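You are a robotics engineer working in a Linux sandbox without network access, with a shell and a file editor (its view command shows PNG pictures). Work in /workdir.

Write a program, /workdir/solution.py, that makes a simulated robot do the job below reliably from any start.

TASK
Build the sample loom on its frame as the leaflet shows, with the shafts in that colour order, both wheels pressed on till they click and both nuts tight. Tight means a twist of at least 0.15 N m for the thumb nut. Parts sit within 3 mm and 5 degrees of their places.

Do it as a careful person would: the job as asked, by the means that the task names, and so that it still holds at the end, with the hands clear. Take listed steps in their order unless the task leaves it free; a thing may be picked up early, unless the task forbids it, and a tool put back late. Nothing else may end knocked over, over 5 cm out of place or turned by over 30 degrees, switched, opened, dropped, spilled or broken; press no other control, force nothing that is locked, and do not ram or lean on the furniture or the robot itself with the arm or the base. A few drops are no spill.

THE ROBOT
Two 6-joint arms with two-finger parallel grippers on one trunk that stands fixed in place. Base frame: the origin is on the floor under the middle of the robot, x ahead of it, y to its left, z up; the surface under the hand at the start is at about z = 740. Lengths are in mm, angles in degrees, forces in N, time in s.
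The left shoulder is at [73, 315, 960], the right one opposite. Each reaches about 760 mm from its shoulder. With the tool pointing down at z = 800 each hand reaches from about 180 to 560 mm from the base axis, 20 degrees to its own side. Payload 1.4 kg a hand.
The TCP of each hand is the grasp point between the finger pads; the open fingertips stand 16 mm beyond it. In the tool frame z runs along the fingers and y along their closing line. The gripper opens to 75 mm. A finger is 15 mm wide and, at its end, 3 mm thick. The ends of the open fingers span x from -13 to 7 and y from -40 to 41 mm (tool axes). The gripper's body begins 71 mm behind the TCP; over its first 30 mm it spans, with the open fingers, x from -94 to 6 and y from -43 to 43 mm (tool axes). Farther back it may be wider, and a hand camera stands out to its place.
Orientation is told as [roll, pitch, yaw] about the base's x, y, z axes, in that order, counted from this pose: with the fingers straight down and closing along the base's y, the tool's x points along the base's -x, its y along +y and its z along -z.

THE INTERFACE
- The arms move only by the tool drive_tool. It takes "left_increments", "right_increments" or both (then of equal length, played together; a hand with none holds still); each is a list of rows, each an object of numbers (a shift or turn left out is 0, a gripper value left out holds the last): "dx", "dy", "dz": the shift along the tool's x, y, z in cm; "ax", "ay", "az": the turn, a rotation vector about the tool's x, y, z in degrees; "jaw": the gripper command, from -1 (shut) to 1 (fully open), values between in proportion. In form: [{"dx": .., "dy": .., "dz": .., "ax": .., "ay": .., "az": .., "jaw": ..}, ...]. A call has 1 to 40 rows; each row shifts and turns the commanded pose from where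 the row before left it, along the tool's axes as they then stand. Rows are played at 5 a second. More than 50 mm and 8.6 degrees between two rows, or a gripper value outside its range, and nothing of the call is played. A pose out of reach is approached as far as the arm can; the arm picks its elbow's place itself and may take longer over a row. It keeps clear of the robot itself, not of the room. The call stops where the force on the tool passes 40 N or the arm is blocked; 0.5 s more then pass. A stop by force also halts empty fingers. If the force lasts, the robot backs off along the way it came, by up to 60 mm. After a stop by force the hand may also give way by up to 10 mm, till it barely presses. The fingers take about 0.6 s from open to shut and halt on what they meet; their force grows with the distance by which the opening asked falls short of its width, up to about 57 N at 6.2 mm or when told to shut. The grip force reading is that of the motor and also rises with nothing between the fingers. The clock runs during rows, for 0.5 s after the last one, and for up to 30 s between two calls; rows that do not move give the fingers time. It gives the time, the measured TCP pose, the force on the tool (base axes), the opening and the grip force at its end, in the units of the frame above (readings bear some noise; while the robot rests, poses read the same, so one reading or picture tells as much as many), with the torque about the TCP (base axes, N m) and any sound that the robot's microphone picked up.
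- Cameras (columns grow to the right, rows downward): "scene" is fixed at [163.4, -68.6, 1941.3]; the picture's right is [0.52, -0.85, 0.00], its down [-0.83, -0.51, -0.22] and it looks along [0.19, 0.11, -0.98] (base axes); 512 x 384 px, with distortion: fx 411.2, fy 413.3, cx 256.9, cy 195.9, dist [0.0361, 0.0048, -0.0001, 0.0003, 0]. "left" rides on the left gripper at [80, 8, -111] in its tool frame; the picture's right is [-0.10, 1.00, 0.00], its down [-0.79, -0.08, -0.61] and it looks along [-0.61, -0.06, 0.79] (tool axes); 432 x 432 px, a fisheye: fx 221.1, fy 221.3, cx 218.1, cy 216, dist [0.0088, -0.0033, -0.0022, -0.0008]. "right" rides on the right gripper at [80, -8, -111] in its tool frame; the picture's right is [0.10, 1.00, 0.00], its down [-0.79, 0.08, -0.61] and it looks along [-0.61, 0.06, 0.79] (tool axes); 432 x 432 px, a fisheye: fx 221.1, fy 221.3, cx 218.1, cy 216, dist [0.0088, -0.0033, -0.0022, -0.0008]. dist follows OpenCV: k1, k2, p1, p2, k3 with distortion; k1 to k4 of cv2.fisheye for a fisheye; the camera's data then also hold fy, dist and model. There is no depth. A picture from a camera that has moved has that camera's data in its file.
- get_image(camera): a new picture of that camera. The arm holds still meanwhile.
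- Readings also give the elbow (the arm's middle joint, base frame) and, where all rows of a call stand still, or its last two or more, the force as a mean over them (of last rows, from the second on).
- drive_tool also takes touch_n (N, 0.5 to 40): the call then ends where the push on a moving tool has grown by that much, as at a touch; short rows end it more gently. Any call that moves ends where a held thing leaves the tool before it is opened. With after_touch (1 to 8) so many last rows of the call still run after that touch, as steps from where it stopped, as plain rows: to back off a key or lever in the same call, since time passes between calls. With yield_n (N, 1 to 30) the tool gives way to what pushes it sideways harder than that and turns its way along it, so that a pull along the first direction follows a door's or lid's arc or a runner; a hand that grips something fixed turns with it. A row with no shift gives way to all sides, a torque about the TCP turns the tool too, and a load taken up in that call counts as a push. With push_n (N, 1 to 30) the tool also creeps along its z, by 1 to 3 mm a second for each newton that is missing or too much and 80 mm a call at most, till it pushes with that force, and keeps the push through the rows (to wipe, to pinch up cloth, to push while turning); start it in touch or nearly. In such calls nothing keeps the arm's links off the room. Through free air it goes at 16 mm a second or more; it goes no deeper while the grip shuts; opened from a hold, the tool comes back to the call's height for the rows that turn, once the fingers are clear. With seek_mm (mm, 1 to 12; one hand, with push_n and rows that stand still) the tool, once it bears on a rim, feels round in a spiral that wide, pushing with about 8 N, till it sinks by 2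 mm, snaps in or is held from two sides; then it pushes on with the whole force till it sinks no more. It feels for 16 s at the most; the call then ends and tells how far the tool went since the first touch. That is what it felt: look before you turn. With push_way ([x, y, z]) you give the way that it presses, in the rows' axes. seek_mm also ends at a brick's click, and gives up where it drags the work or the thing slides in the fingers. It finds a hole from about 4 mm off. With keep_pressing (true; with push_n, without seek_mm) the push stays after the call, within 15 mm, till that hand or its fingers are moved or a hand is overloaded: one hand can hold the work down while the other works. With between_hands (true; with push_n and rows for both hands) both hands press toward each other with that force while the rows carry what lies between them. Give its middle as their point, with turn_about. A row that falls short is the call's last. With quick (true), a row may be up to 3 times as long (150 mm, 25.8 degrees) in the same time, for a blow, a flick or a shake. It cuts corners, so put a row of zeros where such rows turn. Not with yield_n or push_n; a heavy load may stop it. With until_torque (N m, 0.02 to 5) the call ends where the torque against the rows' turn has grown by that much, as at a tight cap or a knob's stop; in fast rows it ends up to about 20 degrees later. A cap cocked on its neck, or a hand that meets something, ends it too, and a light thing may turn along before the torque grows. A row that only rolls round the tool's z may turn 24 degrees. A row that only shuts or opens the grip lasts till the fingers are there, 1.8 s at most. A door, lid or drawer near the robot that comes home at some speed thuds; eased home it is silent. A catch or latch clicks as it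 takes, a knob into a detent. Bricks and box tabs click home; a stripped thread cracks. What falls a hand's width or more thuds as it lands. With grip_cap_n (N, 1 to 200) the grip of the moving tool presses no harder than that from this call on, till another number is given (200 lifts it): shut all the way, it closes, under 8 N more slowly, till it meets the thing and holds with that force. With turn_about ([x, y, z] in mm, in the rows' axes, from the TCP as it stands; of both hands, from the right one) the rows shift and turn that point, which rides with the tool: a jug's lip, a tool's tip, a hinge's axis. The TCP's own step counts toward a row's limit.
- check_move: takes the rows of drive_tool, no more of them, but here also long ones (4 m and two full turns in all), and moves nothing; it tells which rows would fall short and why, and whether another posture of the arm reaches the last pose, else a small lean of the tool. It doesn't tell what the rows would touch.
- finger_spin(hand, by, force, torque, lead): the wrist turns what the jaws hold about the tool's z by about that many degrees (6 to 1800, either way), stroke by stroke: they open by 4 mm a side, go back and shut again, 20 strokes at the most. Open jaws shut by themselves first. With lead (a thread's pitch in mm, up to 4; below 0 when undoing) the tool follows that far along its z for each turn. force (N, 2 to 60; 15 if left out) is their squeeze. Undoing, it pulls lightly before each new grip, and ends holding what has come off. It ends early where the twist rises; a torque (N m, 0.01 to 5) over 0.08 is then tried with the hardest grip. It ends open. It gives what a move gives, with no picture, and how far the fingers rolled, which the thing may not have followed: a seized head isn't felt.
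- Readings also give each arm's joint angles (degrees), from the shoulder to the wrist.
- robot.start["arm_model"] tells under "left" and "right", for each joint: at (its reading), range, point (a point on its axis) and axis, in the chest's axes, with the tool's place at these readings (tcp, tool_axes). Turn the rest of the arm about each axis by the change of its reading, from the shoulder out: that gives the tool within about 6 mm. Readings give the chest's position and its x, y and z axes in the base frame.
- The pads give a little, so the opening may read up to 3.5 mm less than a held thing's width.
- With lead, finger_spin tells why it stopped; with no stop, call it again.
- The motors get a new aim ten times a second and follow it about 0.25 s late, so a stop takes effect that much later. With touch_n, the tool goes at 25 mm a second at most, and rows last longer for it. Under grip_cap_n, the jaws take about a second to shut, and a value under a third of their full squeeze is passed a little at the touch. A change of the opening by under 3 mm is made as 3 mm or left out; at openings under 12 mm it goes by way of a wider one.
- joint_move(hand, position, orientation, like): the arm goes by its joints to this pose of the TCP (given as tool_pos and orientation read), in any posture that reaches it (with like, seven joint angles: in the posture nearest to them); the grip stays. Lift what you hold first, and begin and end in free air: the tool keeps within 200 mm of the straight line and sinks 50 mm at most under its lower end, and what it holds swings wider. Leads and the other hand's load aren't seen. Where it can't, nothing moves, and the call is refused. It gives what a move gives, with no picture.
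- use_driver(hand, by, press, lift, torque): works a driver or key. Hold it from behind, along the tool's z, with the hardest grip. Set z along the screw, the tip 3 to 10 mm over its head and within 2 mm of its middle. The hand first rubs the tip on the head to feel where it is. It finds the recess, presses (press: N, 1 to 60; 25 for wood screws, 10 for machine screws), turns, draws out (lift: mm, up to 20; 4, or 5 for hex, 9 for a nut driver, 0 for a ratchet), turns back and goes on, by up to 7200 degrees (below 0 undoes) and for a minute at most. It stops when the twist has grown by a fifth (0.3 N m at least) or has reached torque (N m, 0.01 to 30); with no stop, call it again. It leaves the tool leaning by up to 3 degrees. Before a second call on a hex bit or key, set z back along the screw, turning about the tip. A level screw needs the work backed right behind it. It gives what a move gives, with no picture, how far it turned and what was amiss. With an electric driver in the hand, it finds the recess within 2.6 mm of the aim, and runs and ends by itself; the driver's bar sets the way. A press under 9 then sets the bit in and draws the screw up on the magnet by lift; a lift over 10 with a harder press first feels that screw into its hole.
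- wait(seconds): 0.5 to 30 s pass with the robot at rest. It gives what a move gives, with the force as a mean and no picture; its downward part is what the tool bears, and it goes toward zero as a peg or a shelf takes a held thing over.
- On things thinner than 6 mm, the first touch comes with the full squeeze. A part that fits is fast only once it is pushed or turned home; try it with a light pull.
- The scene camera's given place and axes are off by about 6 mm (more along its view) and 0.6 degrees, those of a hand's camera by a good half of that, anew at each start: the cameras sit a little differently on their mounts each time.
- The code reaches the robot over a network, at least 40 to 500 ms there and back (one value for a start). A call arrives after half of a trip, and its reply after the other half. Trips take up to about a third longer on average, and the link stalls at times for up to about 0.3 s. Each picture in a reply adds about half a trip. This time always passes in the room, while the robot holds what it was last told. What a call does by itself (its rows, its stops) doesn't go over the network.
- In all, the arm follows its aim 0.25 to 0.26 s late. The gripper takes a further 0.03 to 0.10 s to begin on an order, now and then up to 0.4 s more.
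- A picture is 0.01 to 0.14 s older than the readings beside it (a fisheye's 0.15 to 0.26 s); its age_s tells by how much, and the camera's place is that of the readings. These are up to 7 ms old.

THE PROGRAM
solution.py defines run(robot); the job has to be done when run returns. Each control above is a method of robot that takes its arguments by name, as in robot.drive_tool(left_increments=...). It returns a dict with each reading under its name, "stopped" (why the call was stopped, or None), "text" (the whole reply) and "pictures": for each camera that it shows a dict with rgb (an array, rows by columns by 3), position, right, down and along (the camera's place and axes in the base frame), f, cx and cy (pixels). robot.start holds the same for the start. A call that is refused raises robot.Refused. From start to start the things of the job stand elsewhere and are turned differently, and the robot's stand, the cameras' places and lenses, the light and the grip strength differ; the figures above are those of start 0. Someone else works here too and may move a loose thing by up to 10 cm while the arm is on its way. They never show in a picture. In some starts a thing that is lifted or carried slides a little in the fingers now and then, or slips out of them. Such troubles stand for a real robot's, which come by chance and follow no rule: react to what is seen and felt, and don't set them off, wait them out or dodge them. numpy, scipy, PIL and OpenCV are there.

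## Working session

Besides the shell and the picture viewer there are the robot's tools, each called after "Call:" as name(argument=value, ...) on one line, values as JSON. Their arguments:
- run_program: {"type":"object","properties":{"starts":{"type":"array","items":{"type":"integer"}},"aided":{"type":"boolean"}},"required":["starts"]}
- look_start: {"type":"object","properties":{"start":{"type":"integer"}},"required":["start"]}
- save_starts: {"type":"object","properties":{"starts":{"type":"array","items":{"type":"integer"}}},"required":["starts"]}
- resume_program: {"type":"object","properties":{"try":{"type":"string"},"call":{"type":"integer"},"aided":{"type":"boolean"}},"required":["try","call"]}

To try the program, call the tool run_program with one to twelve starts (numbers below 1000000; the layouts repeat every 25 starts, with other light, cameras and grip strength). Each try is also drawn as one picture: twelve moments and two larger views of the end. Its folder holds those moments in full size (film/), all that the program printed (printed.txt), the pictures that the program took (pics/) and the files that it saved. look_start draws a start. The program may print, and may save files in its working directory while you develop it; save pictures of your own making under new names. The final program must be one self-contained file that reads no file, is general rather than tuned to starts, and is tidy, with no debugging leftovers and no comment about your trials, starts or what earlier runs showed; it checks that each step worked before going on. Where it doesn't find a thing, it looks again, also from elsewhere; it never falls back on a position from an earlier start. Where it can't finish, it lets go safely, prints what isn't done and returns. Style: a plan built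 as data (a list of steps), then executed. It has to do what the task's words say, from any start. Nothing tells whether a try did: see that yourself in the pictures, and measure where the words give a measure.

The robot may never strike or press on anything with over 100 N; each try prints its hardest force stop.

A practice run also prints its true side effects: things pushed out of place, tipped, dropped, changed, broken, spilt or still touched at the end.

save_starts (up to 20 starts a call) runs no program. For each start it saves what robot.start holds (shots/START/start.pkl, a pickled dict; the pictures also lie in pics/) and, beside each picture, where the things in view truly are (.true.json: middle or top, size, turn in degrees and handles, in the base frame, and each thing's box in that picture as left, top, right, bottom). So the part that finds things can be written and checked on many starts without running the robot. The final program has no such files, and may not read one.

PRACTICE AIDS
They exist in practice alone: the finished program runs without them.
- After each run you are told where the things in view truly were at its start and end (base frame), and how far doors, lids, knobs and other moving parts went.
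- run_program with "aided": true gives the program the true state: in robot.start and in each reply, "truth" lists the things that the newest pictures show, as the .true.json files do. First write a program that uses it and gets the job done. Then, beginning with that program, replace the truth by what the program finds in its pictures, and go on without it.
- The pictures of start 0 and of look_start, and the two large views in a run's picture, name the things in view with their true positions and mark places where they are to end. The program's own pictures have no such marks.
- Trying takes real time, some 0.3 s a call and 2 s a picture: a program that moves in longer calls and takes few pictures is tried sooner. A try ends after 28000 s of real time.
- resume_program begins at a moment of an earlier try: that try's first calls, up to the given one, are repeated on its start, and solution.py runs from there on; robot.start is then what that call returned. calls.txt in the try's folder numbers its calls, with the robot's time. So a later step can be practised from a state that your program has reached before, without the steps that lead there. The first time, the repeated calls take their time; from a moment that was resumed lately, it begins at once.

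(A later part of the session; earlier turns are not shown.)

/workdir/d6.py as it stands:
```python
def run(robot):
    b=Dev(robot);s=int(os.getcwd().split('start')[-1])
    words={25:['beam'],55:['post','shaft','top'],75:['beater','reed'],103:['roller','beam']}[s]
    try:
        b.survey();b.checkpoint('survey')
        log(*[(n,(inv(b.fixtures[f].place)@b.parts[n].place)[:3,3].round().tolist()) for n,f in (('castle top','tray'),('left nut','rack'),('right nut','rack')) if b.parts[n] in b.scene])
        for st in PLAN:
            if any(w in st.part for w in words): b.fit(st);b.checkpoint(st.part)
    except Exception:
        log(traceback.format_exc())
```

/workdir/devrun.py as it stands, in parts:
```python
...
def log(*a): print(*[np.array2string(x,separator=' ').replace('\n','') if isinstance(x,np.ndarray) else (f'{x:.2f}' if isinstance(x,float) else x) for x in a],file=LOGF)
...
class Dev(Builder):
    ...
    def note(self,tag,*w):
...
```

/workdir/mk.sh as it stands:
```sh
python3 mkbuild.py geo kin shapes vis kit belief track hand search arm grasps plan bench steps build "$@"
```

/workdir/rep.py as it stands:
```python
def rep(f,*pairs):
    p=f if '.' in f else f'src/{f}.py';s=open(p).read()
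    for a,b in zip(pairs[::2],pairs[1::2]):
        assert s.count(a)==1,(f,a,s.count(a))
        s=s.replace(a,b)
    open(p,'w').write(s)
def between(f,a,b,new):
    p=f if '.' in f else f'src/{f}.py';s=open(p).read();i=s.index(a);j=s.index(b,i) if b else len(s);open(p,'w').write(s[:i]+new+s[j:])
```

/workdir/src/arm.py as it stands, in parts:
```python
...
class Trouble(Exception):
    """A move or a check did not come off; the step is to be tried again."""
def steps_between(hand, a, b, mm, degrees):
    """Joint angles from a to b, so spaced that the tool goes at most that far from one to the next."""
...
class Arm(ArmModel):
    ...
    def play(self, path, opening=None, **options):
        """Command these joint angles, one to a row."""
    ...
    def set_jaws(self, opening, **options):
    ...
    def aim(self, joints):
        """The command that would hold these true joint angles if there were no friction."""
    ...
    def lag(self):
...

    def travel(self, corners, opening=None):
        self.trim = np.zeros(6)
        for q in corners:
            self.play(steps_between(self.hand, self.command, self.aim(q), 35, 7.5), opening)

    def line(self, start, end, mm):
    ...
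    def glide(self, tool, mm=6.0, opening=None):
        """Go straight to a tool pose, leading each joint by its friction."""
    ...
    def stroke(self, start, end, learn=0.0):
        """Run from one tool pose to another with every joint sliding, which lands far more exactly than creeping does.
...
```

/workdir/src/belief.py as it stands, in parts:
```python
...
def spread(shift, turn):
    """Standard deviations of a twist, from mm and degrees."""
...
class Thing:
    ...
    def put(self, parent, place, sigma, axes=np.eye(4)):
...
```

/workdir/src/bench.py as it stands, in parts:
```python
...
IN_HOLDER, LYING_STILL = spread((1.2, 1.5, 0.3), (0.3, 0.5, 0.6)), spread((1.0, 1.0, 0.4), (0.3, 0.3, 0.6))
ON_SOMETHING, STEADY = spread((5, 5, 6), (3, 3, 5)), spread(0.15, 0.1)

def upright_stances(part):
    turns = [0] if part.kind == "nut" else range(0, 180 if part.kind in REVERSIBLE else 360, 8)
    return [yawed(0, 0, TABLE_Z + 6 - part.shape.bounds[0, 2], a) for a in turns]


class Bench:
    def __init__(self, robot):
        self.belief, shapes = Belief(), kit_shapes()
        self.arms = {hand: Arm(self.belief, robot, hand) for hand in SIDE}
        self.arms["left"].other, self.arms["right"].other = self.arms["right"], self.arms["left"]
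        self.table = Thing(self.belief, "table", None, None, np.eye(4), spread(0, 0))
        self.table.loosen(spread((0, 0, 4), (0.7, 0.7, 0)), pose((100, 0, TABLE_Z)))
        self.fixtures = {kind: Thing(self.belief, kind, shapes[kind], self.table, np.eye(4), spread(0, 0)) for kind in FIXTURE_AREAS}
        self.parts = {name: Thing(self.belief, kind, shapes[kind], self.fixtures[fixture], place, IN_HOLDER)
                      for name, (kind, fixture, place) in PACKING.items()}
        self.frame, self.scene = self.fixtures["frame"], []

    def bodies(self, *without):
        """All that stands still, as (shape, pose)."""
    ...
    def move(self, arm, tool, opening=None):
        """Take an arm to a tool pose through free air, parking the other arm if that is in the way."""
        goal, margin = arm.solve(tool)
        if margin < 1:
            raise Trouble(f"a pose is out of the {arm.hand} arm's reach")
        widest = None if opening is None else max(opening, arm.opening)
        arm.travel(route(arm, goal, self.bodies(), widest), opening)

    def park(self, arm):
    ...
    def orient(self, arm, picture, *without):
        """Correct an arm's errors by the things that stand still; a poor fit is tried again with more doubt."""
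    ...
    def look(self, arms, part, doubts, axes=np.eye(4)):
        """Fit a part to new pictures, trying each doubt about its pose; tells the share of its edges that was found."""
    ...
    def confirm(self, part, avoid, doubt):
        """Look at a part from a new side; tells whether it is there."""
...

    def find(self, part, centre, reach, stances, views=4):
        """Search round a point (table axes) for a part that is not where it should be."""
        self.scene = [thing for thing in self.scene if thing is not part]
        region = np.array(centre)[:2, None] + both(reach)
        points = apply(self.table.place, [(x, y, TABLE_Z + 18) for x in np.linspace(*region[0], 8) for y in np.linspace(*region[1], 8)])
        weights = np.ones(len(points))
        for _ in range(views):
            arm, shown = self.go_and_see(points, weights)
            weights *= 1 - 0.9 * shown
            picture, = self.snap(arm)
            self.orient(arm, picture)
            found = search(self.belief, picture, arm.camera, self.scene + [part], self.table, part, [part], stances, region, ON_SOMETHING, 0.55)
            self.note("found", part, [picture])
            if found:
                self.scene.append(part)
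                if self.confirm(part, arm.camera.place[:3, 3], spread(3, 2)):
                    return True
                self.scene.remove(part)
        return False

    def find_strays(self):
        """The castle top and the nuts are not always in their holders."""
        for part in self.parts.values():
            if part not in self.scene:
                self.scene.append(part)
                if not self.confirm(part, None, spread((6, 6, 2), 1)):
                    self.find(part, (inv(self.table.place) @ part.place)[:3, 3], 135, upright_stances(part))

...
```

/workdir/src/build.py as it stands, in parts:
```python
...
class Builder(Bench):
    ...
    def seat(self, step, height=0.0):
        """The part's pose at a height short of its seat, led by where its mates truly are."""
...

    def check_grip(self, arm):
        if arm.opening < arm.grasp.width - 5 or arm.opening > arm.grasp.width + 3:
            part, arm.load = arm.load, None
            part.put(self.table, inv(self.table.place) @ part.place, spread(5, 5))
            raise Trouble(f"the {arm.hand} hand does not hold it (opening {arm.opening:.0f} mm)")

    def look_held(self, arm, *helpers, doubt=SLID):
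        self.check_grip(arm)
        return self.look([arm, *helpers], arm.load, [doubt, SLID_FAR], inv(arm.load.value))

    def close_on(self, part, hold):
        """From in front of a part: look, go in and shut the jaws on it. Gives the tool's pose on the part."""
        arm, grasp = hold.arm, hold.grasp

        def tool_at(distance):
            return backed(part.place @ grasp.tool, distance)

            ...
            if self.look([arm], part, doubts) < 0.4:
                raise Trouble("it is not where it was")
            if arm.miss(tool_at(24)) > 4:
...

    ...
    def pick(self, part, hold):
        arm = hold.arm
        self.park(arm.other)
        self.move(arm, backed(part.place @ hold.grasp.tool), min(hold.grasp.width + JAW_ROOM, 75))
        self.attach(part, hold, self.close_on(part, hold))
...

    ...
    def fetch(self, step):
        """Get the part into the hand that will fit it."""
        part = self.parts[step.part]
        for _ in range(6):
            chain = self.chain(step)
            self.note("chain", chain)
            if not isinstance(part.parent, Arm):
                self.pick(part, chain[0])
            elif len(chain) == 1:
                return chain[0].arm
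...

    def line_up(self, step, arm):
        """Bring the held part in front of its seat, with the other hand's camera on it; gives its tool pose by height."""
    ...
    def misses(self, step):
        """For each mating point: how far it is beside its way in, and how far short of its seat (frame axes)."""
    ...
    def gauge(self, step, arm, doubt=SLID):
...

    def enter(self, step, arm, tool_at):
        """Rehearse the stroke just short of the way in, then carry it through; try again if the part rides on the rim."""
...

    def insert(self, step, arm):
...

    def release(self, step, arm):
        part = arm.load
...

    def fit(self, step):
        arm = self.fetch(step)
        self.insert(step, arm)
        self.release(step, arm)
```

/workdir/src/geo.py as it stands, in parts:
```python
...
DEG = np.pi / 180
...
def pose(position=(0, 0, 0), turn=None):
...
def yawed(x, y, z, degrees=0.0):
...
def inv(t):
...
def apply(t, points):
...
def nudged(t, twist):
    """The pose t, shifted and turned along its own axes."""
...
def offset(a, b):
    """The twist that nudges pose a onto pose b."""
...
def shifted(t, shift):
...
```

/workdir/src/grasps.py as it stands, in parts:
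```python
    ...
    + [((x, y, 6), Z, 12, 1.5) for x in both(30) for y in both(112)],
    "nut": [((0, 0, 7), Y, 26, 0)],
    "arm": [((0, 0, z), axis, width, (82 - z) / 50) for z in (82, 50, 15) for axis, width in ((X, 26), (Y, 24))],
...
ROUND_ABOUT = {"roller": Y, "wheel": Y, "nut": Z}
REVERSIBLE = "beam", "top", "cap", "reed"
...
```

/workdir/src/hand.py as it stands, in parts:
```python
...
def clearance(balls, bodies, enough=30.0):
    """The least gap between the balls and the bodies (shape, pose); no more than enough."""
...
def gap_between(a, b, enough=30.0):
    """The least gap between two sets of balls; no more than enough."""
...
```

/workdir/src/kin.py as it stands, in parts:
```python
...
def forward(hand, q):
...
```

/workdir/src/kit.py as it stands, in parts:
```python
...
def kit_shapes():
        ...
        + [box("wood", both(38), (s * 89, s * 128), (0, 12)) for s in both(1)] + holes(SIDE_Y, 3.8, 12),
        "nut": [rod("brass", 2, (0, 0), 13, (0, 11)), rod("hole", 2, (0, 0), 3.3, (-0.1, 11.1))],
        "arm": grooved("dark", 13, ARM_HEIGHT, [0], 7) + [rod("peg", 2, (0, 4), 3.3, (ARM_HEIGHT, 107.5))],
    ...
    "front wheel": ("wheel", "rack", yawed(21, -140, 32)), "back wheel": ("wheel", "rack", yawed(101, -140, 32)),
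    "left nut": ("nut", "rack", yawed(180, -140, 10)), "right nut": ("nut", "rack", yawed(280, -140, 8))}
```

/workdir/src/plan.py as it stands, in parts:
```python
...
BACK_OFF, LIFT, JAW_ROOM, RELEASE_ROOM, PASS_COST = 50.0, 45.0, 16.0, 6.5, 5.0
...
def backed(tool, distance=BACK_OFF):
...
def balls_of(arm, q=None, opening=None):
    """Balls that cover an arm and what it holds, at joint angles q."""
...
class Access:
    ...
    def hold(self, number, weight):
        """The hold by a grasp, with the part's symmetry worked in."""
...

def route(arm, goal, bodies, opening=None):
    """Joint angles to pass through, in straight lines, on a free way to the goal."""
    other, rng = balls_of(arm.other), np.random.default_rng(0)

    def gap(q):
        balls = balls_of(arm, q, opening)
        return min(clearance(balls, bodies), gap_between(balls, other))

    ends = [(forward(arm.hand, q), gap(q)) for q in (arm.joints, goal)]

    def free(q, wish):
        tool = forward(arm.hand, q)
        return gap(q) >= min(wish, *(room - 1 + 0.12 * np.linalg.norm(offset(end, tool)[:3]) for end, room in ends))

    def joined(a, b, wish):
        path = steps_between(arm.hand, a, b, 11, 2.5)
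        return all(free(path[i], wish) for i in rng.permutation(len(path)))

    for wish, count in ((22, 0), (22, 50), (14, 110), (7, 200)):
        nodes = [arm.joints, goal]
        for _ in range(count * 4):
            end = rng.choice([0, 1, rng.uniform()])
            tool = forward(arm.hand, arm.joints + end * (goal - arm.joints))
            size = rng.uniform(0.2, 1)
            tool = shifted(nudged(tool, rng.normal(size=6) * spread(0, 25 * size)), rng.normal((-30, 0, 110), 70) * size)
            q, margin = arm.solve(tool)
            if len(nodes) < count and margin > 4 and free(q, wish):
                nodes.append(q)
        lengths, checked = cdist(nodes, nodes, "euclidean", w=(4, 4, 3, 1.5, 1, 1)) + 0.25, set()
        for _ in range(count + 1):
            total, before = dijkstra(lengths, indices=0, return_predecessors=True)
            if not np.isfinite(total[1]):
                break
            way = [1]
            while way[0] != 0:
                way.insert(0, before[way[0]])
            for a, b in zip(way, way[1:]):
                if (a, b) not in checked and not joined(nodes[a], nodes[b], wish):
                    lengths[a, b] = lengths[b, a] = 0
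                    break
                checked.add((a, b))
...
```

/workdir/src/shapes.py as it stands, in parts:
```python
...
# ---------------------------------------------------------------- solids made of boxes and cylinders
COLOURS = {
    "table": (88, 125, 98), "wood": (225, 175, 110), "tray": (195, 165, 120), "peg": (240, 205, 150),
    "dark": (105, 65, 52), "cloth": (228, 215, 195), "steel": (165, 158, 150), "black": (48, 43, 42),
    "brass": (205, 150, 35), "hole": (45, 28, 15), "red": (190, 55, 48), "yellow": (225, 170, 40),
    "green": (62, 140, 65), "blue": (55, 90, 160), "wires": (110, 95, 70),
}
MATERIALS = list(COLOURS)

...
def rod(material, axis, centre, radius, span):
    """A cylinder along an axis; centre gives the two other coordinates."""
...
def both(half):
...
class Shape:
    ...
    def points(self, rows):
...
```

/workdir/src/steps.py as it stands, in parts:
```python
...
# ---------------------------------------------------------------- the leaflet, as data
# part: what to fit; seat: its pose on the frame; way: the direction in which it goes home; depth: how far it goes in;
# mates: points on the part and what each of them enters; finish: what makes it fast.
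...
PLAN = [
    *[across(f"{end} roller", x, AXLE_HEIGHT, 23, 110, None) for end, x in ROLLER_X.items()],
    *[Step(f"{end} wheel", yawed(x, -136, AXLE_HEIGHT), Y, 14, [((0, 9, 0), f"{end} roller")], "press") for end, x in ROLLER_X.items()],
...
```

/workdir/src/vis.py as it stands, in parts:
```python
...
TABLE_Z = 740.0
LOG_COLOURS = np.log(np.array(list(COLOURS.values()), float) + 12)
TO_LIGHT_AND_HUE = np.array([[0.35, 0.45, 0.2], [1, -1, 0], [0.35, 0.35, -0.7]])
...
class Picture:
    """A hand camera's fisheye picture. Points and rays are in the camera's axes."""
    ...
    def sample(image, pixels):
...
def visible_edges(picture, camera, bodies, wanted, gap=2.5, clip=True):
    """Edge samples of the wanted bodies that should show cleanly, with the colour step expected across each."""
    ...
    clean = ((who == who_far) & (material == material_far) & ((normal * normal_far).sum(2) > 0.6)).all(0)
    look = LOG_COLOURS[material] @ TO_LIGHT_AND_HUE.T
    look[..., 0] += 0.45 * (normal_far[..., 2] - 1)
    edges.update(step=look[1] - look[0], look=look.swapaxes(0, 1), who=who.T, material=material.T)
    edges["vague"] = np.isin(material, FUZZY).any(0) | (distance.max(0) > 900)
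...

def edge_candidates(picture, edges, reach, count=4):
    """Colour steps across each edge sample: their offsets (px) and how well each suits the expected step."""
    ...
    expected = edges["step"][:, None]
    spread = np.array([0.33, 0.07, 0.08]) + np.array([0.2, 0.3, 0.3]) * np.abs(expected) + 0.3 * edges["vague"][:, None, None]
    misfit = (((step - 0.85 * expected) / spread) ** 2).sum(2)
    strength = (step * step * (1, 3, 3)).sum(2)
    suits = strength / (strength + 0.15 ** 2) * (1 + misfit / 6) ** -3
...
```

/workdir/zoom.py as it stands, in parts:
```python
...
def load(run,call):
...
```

View /workdir/v/a.png

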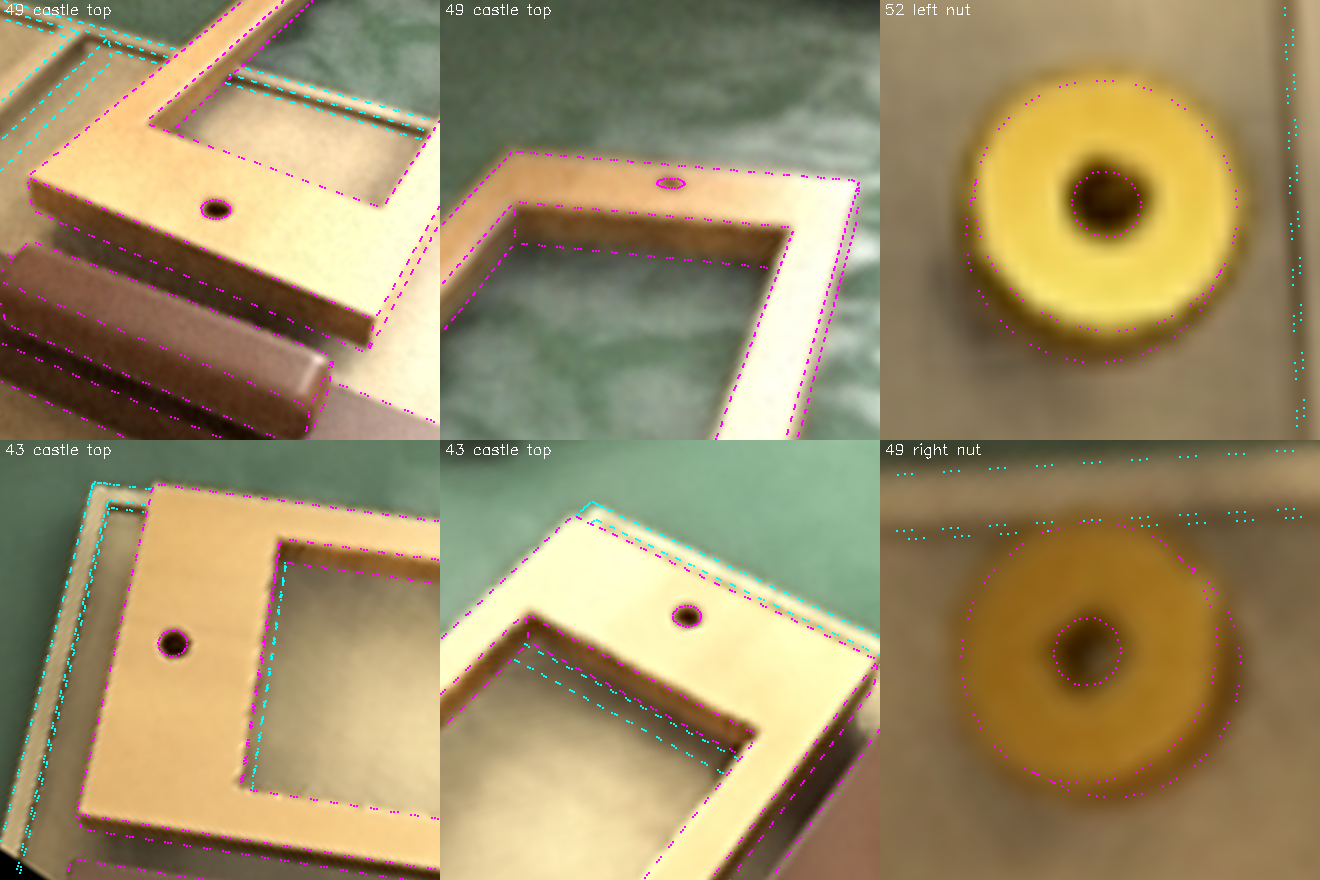

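```bash
cd /workdir; cat > ec.py <<'EOF'
from zoom import *
import glob
out=[];rng=np.random.default_rng(0)
for run in ('021_start55','021_start25','021_start103','021_start75','018'):
  F=sorted(glob.glob(f'runs/{run}*/o/*.pkl'))
  for f in [F[i] for i in rng.permutation(len(F))[:14]]:
    call=int(f[-8:-4])
    if call<28: continue
    b,arms=load(run,call);a=arms[-1];p=Picture(a.lens,functools.partial(hands_mask,arm=a))
    if b.orient(a,p).share<0.45: continue
    W=[i for i,t in enumerate(b.scene) if t.kind!='nut' and not isinstance(t.parent,Arm)]
    e=visible_edges(p,a.camera.place,[(t.shape,t.place) for t in b.scene],W)
    for shift in (0,1):
        if shift: e['pixel']=e['pixel']+rng.choice([-1,1],len(e['pixel']))[:,None]*rng.uniform(4,14,(len(e['pixel']),1))*e['normal']
        offsets=np.arange(-3.5,3.6,0.5);normal=e['normal'][:,None];line=e['pixel'][:,None]+offsets[:,None]*normal
        colour=sum(p.sample(p.smooth,line+s*normal[...,::-1]*(1,-1)) for s in (-1.2,0,1.2))/3
        slope=np.linalg.norm(colour[:,2:]-colour[:,:-2],axis=2)[:,2:-2];look=np.log(colour+12)@TO_LIGHT_AND_HUE.T
        before,here,after=slope[:,:-2],slope[:,1:-1],slope[:,2:];peak=here*((here>before)&(here>=after)&(here>2));k=peak.argmax(1);i=np.arange(len(k))
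        out.append(dict(run=np.full(len(k),run),false=np.full(len(k),shift),peak=peak.max(1),A=look[:,:-8][i,k],B=look[:,8:][i,k],look=e['look'],material=e['material'],who=e['who'],vague=e['vague'],range=e['range']))
pickle.dump({k:np.concatenate([o[k] for o in out]) for k in out[0]},open('/tmp/ec.pkl','wb'))
EOF
python3 ec.py; cat > /tmp/ec2.py <<'EOF'
import sys; sys.path.insert(0,'src')
from build import *
import pickle
np.set_printoptions(precision=2,suppress=True,linewidth=200)
D=pickle.load(open('/tmp/ec.pkl','rb'));T=D['false']==0;ok=D['peak']>0
print(T.sum(),ok[T].mean(),ok[~T].mean())
S=D['B']-D['A'];E=D['look'][:,1]-D['look'][:,0];M=D['material']
flip=(M[:,0]>M[:,1])|((M[:,0]==M[:,1])&(E[:,0]<0));S[flip]*=-1;E[flip]*=-1;M=np.sort(M,1)
keys,n=np.unique(M[T],axis=0,return_counts=True)
for k in keys[np.argsort(-n)[:16]]:
    g=T&(M==k).all(1);s=g&ok;r=S[s]-E[s];mad=1.48*np.median(np.abs(r-np.median(r,0)),0)
    print(f'{MATERIALS[k[0]]:6s}{MATERIALS[k[1]]:6s}',g.sum(),round(ok[g].mean(),2),'exp',np.median(E[s],0),'obs',np.median(S[s],0),'mad',mad,'slope',np.array([np.polyfit(r[:,0],r[:,c],1)[0] for c in (1,2)]))
for m in range(len(MATERIALS)):
    v=np.vstack([D['A'][T&ok&(D['material'][:,0]==m)],D['B'][T&ok&(D['material'][:,1]==m)]])
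    if len(v)>30: print(MATERIALS[m],len(v),LOG_COLOURS[m]@TO_LIGHT_AND_HUE.T,np.median(v,0),1.48*np.median(np.abs(v-np.median(v,0)),0))
EOF
python3 /tmp/ec2.py
```

```text
51468 0.9536799564778115 0.6338695888707546
wood  wood   10741 0.97 exp [0.44 0.   0.  ] obs [ 0.45 -0.06 -0.1 ] mad [0.44 0.11 0.16] slope [-0.18 -0.26]
table wood   9948 0.94 exp [0.02 0.55 0.34] obs [0.37 0.29 0.22] mad [0.32 0.08 0.1 ] slope [-0.01 -0.07]
wood  tray   4580 0.95 exp [-0.06 -0.08 -0.12] obs [-0.24 -0.02 -0.03] mad [0.32 0.09 0.1 ] slope [-0.13 -0.15]
tray  tray   3533 0.91 exp [0.45 0.   0.  ] obs [ 0.28 -0.02 -0.03] mad [0.35 0.06 0.08] slope [-0.13 -0.2 ]
table tray   3071 0.98 exp [0.41 0.47 0.22] obs [0.45 0.24 0.11] mad [0.23 0.04 0.03] slope [-0.01 -0.11]
wood  hole   1716 1.0 exp [-1.49  0.12  0.02] obs [-1.01  0.14  0.21] mad [0.37 0.09 0.14] slope [-0.19 -0.25]
dark  dark   1560 0.92 exp [0.44 0.   0.  ] obs [ 0.29 -0.04 -0.09] mad [0.44 0.13 0.12] slope [-0.17 -0.12]
tray  dark   1151 0.95 exp [-0.72  0.26  0.02] obs [-0.29  0.15  0.07] mad [0.39 0.08 0.1 ] slope [-0.18 -0.23]
tray  black  1022 0.98 exp [-1.41 -0.07 -0.22] obs [-0.56 -0.02 -0.08] mad [0.33 0.04 0.09] slope [-0.02 -0.01]
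green wires  883 0.97 exp [0.03 0.85 0.01] obs [0.13 0.46 0.02] mad [0.26 0.11 0.1 ] slope [ 0.01 -0.04]
blue  blue   782 0.97 exp [0.44 0.   0.  ] obs [ 0.33 -0.07 -0.09] mad [0.28 0.14 0.13] slope [0.17 0.18]
green green  769 0.95 exp [0.45 0.   0.  ] obs [ 0.24 -0.04 -0.03] mad [0.34 0.2  0.14] slope [ 0.12 -0.2 ]
tray  blue   706 0.97 exp [-1.04 -0.58 -0.77] obs [-0.25 -0.28 -0.45] mad [0.28 0.16 0.15] slope [0.01 0.03]
blue  wires  705 0.87 exp [0.08 0.55 0.75] obs [0.33 0.25 0.41] mad [0.33 0.11 0.11] slope [-0.02 -0.04]
wood  peg    655 0.97 exp [-0.3  -0.09 -0.12] obs [-0.21 -0.    0.  ] mad [0.19 0.06 0.09] slope [-0.19 -0.25]
tray  cloth  627 0.98 exp [ 0.05 -0.1  -0.18] obs [ 0.56 -0.08 -0.14] mad [0.29 0.04 0.06] slope [-0.06 -0.08]
table 14558 [ 4.77 -0.31  0.04] [ 4.48 -0.08  0.15] [0.41 0.08 0.06]
wood 38114 [5.23 0.24 0.38] [4.83 0.25 0.4 ] [0.59 0.07 0.1 ]
tray 18449 [5.17 0.16 0.26] [4.74 0.16 0.27] [0.46 0.05 0.07]
peg 1428 [5.37 0.15 0.26] [4.97 0.18 0.29] [0.33 0.08 0.1 ]
dark 5110 [4.45 0.42 0.28] [4.14 0.3  0.32] [0.61 0.09 0.1 ]
cloth 879 [5.43 0.06 0.08] [5.28 0.04 0.11] [0.42 0.06 0.1 ]
steel 570 [5.14 0.04 0.05] [4.9  0.12 0.16] [0.33 0.07 0.11]
black 2713 [4.03 0.09 0.04] [3.95 0.13 0.15] [0.34 0.06 0.08]
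hole 1870 [3.73 0.35 0.4 ] [4.18 0.35 0.53] [0.42 0.1  0.16]
red 2165 [4.57 1.1  0.46] [4.27 0.86 0.48] [0.37 0.13 0.08]
yellow 2650 [5.05 0.26 0.97] [4.66 0.26 0.79] [0.39 0.05 0.15]
green 3202 [ 4.64 -0.72  0.22] [ 4.31 -0.37  0.22] [0.34 0.15 0.1 ]
blue 3491 [ 4.58 -0.42 -0.51] [ 4.22 -0.19 -0.25] [0.31 0.12 0.12]
wires 2949 [4.67 0.13 0.23] [4.29 0.15 0.27] [0.27 0.08 0.08]
```

```bash
cd /workdir; cat > /tmp/ec3.py <<'EOF'
import sys; sys.path.insert(0,'src')
from build import *
import pickle
np.set_printoptions(precision=2,suppress=True,linewidth=200)
D=pickle.load(open('/tmp/ec.pkl','rb'));T=D['false']==0;ok=D['peak']>0;M=D['material'];n=len(MATERIALS)
L0=LOG_COLOURS@TO_LIGHT_AND_HUE.T;nz=(D['look'][...,0]-L0[M][...,0])/0.45
S=D['B']-D['A'];s=T&ok;I=np.eye(n)
A=np.c_[I[M[:,1]]-I[M[:,0]],nz[:,1]-nz[:,0]];Aabs=np.c_[I[M[:,0]],nz[:,0]]
w=np.ones(s.sum())
for it in range(6):
    P=np.linalg.lstsq(np.vstack([A[s]*w[:,None],Aabs[s]*0.3,np.c_[I,np.zeros(n)]*0.3]),np.vstack([S[s]*w[:,None],D['A'][s]*0.3,L0*0.3]),rcond=None)[0]
    r=S[s]-A[s]@P;w=(1+((r/(0.35,0.1,0.12))**2).sum(1)/6)**-0.5
for m in range(n): print(MATERIALS[m],P[m],L0[m])
print('shade',P[n])
E=A@P;R=S-E
def old(S,E):
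    sp=np.array([0.33,0.07,0.08])+np.array([0.2,0.3,0.3])*np.abs(E)+0.3*D['vague'][:,None];m=(((S-0.85*E)/sp)**2).sum(1);st=(S*S*(1,3,3)).sum(1);return st/(st+0.15**2)*(1+m/6)**-3
def new(sl,sh,k,a,b):
    r=S-E;r=r+r[:,:1]*np.array([0,a,b]);sp=np.array([sl,sh,sh*1.15])+np.array([0.15,k,k])*np.abs(E)+0.15*D['vague'][:,None];m=((r/sp)**2).sum(1);st=(S*S*(1,3,3)).sum(1);return st/(st+0.15**2)*(1+m/6)**-3
def rate(name,u):
    f=np.clip(u*ok/0.2,0,1);print(name,'true',f[T].mean().round(3),'false',f[~T].mean().round(3),'diff',(f[T].mean()-f[~T].mean()).round(3),[f[T&(D['run']==x)].mean().round(2).item() for x in np.unique(D['run'])])
rate('old',old(S,D['look'][:,1]-D['look'][:,0]))
for p in ((0.33,0.07,0.2,0,0),(0.33,0.07,0.2,.13,.18),(0.38,0.07,0.2,.13,.18),(0.38,0.06,0.15,.13,.18),(0.3,0.05,0.2,.13,.18),(0.45,0.08,0.2,.13,.18)): rate(p,new(*p))
EOF
python3 /tmp/ec3.py
```

```text
table [ 4.44 -0.04  0.17] [ 4.77 -0.31  0.04]
wood [5.05 0.19 0.32] [5.23 0.24 0.38]
tray [4.74 0.17 0.28] [5.17 0.16 0.26]
peg [5.22 0.1  0.21] [5.37 0.15 0.26]
dark [4.5  0.26 0.3 ] [4.45 0.42 0.28]
cloth [5.47 0.05 0.09] [5.43 0.06 0.08]
steel [5.04 0.06 0.12] [5.14 0.04 0.05]
black [4.43 0.09 0.13] [4.03 0.09 0.04]
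brass [4.52 0.28 0.66] [4.94 0.29 0.97]
hole [4.07 0.34 0.52] [3.73 0.35 0.4 ]
red [4.79 0.69 0.38] [4.57 1.1  0.46]
yellow [5.19 0.19 0.62] [5.05 0.26 0.97]
green [ 4.77 -0.33  0.18] [ 4.64 -0.72  0.22]
blue [ 4.66 -0.17 -0.21] [ 4.58 -0.42 -0.51]
wires [4.97 0.1  0.18] [4.67 0.13 0.23]
shade [ 0.51 -0.08 -0.12]
old true 0.73 false 0.28 diff 0.45 [0.7, 0.69, 0.77, 0.79, 0.7]
(0.33, 0.07, 0.2, 0, 0) true 0.803 false 0.22 diff 0.583 [0.78, 0.77, 0.85, 0.84, 0.76]
(0.33, 0.07, 0.2, 0.13, 0.18) true 0.828 false 0.244 diff 0.583 [0.83, 0.8, 0.87, 0.85, 0.8]
(0.38, 0.07, 0.2, 0.13, 0.18) true 0.84 false 0.262 diff 0.578 [0.84, 0.81, 0.88, 0.86, 0.81]
(0.38, 0.06, 0.15, 0.13, 0.18) true 0.806 false 0.232 diff 0.574 [0.81, 0.77, 0.85, 0.83, 0.77]
(0.3, 0.05, 0.2, 0.13, 0.18) true 0.767 false 0.195 diff 0.572 [0.77, 0.73, 0.81, 0.79, 0.73]
(0.45, 0.08, 0.2, 0.13, 0.18) true 0.869 false 0.297 diff 0.572 [0.86, 0.85, 0.9, 0.89, 0.85]
```

```bash
cd /workdir; cat > /tmp/e.py <<'EOF'
from rep import *
between('shapes','COLOURS = {','MATERIALS =','''# How each material looks when it faces up: log brightness, red over green, and yellow over blue.
LOOKS = {
    "table": (4.44, -0.05, 0.17), "wood": (5.05, 0.19, 0.32), "tray": (4.74, 0.17, 0.28), "peg": (5.22, 0.1, 0.21),
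    "dark": (4.45, 0.27, 0.29), "cloth": (5.4, 0.05, 0.09), "steel": (5.04, 0.06, 0.12), "black": (4.25, 0.09, 0.12),
    "brass": (4.8, 0.25, 0.72), "hole": (4.07, 0.34, 0.52), "red": (4.7, 0.72, 0.39), "yellow": (5.1, 0.2, 0.65),
    "green": (4.68, -0.34, 0.18), "blue": (4.58, -0.18, -0.22), "wires": (4.85, 0.1, 0.19)}
''')
rep('shapes','list(COLOURS)','list(LOOKS)')
rep('vis','LOG_COLOURS = np.log(np.array(list(COLOURS.values()), float) + 12)','LOOK, SHADING = np.array(list(LOOKS.values())), np.array([0.5, -0.08, -0.12])',
'''    look = LOG_COLOURS[material] @ TO_LIGHT_AND_HUE.T
    look[..., 0] += 0.45 * (normal_far[..., 2] - 1)
''','''    look = LOOK[material] + SHADING * (normal_far[..., 2:] - 1)
''','''    spread = np.array([0.33, 0.07, 0.08]) + np.array([0.2, 0.3, 0.3]) * np.abs(expected) + 0.3 * edges["vague"][:, None, None]
    misfit = (((step - 0.85 * expected) / spread) ** 2).sum(2)
''','''    spread = np.array([0.35, 0.07, 0.08]) + np.array([0.15, 0.2, 0.2]) * np.abs(expected) + 0.15 * edges["vague"][:, None, None]
    misfit = ((unshaded(step - expected) / spread) ** 2).sum(2)
''','''def edge_candidates(''','''def unshaded(difference):
    """A difference in look, less the change of hue that comes with more or less light."""
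    return difference + difference[..., :1] * (0, 0.13, 0.18)


def edge_candidates(''')
rep('kit','''"nut": [rod("brass", 2, (0, 0), 13, (0, 11)), rod("hole", 2, (0, 0), 3.3, (-0.1, 11.1))],''','''"nut": [rod("brass", 2, (0, 0), 14, (0, 16)), rod("hole", 2, (0, 0), 3.6, (-0.1, 16.1))],''',
'yawed(180, -140, 10)','yawed(183, -140, 8)','yawed(280, -140, 8)','yawed(282, -137, 8)')
rep('grasps','"nut": [((0, 0, 7), Y, 26, 0)]','"nut": [((0, 0, 10), Y, 28, 0)]')
between('plan','def route(','','''def route(arm, goal, bodies, opening=None):
    """Joint angles to pass through, in straight lines, on a free way to the goal, and the room (mm) kept on that way."""
    other, rng, gaps = balls_of(arm.other), np.random.default_rng(0), {}

    def gap(q):
        if q.tobytes() not in gaps:
            balls = balls_of(arm, q, opening)
            gaps[q.tobytes()] = min(clearance(balls, bodies), gap_between(balls, other))
        return gaps[q.tobytes()]

    ends = [(forward(arm.hand, q), gap(q)) for q in (arm.joints, goal)]

    def free(q, wish):
        tool = forward(arm.hand, q)
        return gap(q) >= min(wish, *(room - 1.5 + 0.1 * max(np.linalg.norm(offset(end, tool)[:3]) - 40, 0) for end, room in ends))

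    def joined(a, b, wish):
        path = steps_between(arm.hand, a, b, 12, 3)
        return all(free(path[i], wish) for i in rng.permutation(len(path)))

    def waypoints():
        for (tool, _), height in itertools.product(ends, (50, 110, 170, 240)):
            yield from (shifted(tool, Z * height), backed(tool, height), shifted(backed(tool, 60), Z * height))
        while True:
            tool, size = forward(arm.hand, arm.joints + rng.choice([0, 1, rng.uniform()]) * (goal - arm.joints)), rng.uniform(0.2, 1)
            yield shifted(nudged(tool, rng.normal(size=6) * spread(0, 25 * size)), rng.normal((-40, 0, 170), 80) * size)

    for wish, count in ((22, 0), (22, 60), (14, 110), (7, 220)):
        solved = map(arm.solve, itertools.islice(waypoints(), count * 5))
        nodes = [arm.joints, goal, *itertools.islice((q for q, margin in solved if margin > 2.5 and free(q, wish)), count)]
        lengths, checked = cdist(nodes, nodes, "euclidean", w=(4, 4, 3, 1.5, 1, 1)) ** 1.25 + 0.15, set()
        for _ in range(2 * count + 1):
            total, before = dijkstra(lengths, indices=0, return_predecessors=True)
            if not np.isfinite(total[1]):
                break
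            way = [1] if count else [0, 1]
            while way[0] != 0:
                way.insert(0, before[way[0]])
            for a, b in zip(way, way[1:]):
                if (a, b) not in checked and not joined(nodes[a], nodes[b], wish):
                    lengths[a, b] = lengths[b, a] = 0
                    break
                checked.add((a, b))
            else:
                corners = [nodes[i] for i in way]
                for k in range(len(corners) - 2, 0, -1):
                    if joined(corners[k - 1], corners[k + 1], wish):
                        del corners[k]
                return corners[1:], wish
    raise Trouble(f"found no free way for the {arm.hand} arm")
''')
rep('arm','''    def travel(self, corners, opening=None):
        self.trim = np.zeros(6)
        for q in corners:
            self.play(steps_between(self.hand, self.command, self.aim(q), 35, 7.5), opening)
''','''    def travel(self, corners, room, opening=None):
        """Pass through these joint angles, the faster the more room there is."""
        self.trim = np.zeros(6)
        for q in corners:
            lead = self.lag() * np.tanh((q - self.joints) / DEG)
            self.play(steps_between(self.hand, self.command, self.aim(q) + lead, 1.6 * room, room / 3), opening)
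''')
rep('bench','arm.travel(route(arm, goal, self.bodies(), widest), opening)','arm.travel(*route(arm, goal, self.bodies(), widest), opening)',
'''        weights = np.ones(len(points))
''','''        weights = np.exp(-(np.linalg.norm(points - points.mean(0), axis=1) / reach) ** 2)
''','''                    self.find(part, (inv(self.table.place) @ part.place)[:3, 3], 135, upright_stances(part))''',
'''                    self.find(part, 225 if part.kind == "nut" else 135, stances_of(part, [Z]))''',
'''    def find(self, part, centre, reach, stances, views=4):
        """Search round a point (table axes) for a part that is not where it should be."""
        self.scene = [thing for thing in self.scene if thing is not part]
        region = np.array(centre)[:2, None] + both(reach)
''','''    def find(self, part, reach, stances, views=4):
        """Search for a part round the place where it was last known to be."""
        self.scene, last = [thing for thing in self.scene if thing is not part], inv(self.table.place) @ part.place
        region = apply(last, part.shape.bounds.mean(0))[:2, None] + both(reach)
''','''                self.scene.remove(part)
        return False''','''                self.scene.remove(part)
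        part.put(self.table, last, ON_SOMETHING)
        return False''')
between('bench','def upright_stances','class Bench','''def stances_of(part, ups):
    """The ways for a part to lie over the table's origin with one of these directions of its own upward."""
    found = []
    for up in ups:
        turn, axis = Rotation.align_vectors([Z], [up])[0].as_matrix(), ROUND_ABOUT.get(part.kind)
        corners = part.shape.bounds @ turn.T
        stance = pose((*-corners.mean(0)[:2], TABLE_Z + 6 - corners[:, 2].min()), turn)
        sweep = 1 if axis is not None and abs(axis @ up) > 0.9 else 180 if part.kind in (*REVERSIBLE, "wheel") and up @ Z > 0.9 else 360
        found += [yawed(0, 0, 0, a) @ stance for a in range(0, sweep, 8)]
    return found


def resting_ups(part):
    """The directions of a part that may point upward once it has come to rest."""
    size = np.ptp(part.shape.bounds, axis=0)
    ups = [s * axis for axis, height in zip(np.eye(3), size) for s in both(1) if height < 2.2 * size.min()]
    if part.kind in ROUND_ABOUT:
        return [X] + [up for up in ups if up @ ROUND_ABOUT[part.kind] > 0]
    return ups


''')
rep('steps','''# part: what to fit; seat: its pose on the frame; way: the direction in which it goes home; depth: how far it goes in;''',
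'''# part: what to fit; seat: its pose on the frame; way: the direction in which it goes home; depth: how far it goes in;''',
'AXLE_HEIGHT, 23, 110','AXLE_HEIGHT, 31, 110')
between('build','    def check_grip(','    def look_held(','''    def lose(self, part):
        """Give up the belief that a part is held, or lies where it lay."""
        for arm in self.arms.values():
            arm.load = None if arm.load is part else arm.load
        part.put(self.table, inv(self.table.place) @ part.place, ON_SOMETHING)
        self.scene = [thing for thing in self.scene if thing is not part]

    def holds(self, arm):
        return arm.load is not None and -5 < arm.opening - arm.grasp.width < 3.5

    def check_grip(self, arm):
        if not self.holds(arm):
            raise Trouble(f"the {arm.hand} hand does not hold it (opening {arm.opening:.0f} mm)")

    def find_again(self, part):
        """Look where a part last lay, then round about, lying as it did, then farther and lying in any way."""
        last = inv(self.table.place) @ part.place
        lay = self.lay.get(part, last)
        if np.linalg.norm((last - lay)[:2, 3]) < 60:
            part.put(self.table, lay, LYING_STILL)
            self.scene.append(part)
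            if self.confirm(part, None, spread((6, 6, 3), 3)):
                return
            part.put(self.table, last, ON_SOMETHING)
        up = np.eye(3)[np.abs(lay[2, :3]).argmax()]
        if not (self.find(part, 135, stances_of(part, [up * np.sign(up @ lay[2, :3])]), 2)
                or self.find(part, 180, stances_of(part, resting_ups(part)), 3)):
            raise Trouble("did not find it")

''')
rep('build','''                raise Trouble("it is not where it was")''','''                if not isinstance(part.parent, Arm):
                    self.lose(part)
                raise Trouble("it is not where it was")''',
'''        arm = hold.arm
        self.park(arm.other)
''','''        arm, self.lay[part] = hold.arm, inv(self.table.place) @ part.place
        self.park(arm.other)
''','''        for _ in range(6):
            chain = self.chain(step)''','''        if part not in self.scene:
            self.find_again(part)
        for _ in range(6):
            chain = self.chain(step)''')
rep('bench','self.frame, self.scene = self.fixtures["frame"], []','self.frame, self.scene, self.lay = self.fixtures["frame"], [], {}')
between('build','    def enter(','    def release(','''    def enter(self, step, arm, tool_at, scatter):
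        """Rehearse the stroke just short of the way in, then carry it through, shifted by the scatter."""
        mouth = step.depth
        for learn in (0.7, 0.5, 0.4):
            arm.stroke(tool_at(mouth + 27), tool_at(mouth + 5), learn)
            aside, heights = self.gauge(step, arm, STEADY)
            if aside < 1.6 and np.ptp(heights) < 3:
                break
        self.note("enter")
        through = 18 if arm.load.kind == "roller" else 10
        arm.stroke(nudged(tool_at(mouth + 24), scatter), nudged(tool_at(mouth - through), scatter))
        return self.gauge(step, arm)[1].max() < mouth - through + 5.5

    def send_home(self, step, arm, tool_at):
        """Lower a part that has entered; tells whether it got to its seat."""
        height, stalls = self.misses(step)[1].max(), 0
        while height > 2.0 and stalls < 3:
            self.note("home")
            arm.glide(tool_at(max(height - 60, 15) if height > 40 else -3 - 6 * stalls), 3.0)
            before, height = height, self.gauge(step, arm)[1].max()
            stalls += height > 0.6 * before and height > before - 15
        return height < 3.0

    def insert(self, step, arm):
        tool_at, rng = self.line_up(step, arm), np.random.default_rng(int(arm.reply["time_s"]))
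        for attempt in range(6):
            if self.enter(step, arm, tool_at, rng.normal(size=6) * spread(0.5, 0.2) * min(attempt, 2)) and self.send_home(step, arm, tool_at):
                return
            arm.glide(tool_at(step.depth + 10), 4.0)
        raise Trouble("it would not go in")

''')
between('build','    def fit(','','''    def fit(self, step):
        arm = self.fetch(step)
        self.insert(step, arm)
        self.release(step, arm)

    def recover(self):
        """After trouble: forget what has left a hand, and draw empty hands back."""
        for arm in self.arms.values():
            if arm.load is not None and not self.holds(arm):
                self.lose(arm.load)
            if arm.load is None and clearance(balls_of(arm), self.bodies()) < 25:
                arm.set_jaws(min(max(arm.opening, arm.grasp.width + RELEASE_ROOM if arm.grasp else 0), 75))
                try:
                    arm.glide(backed(arm.place, 35))
                except Trouble:
                    pass

    def carry_out(self, step):
        for attempt in range(5):
            try:
                return self.fit(step)
            except Trouble as trouble:
                self.note("TROUBLE", str(trouble))
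                last = trouble
                self.recover()
        raise last
''')
EOF
PYTHONPATH=. python3 /tmp/e.py; sed -i 's/b.fit(st)/b.carry_out(st)/' d6.py; sh mk.sh devrun.py d6.py; cat >> /tmp/r.py <<'EOF'
    import time;t=time.time();r=route(arm,goal,b.bodies());print([forward(arm.hand,q)[:3,3] for q in r[0]],r[1],time.time()-t)
EOF
python3 /tmp/r.py | grep array
```

```text
[array([ 580.7,  325.8, 1018.1]), array([ 538.4,  103.4, 1164.8]), array([464.6,   9.5, 984.1])] 14 1.5701146125793457
[array([552.3, 381.7, 908.9]), array([ 493.8,  185.6, 1120.1]), array([371.2, 119.4, 912.7])] 22 0.7818443775177002
```

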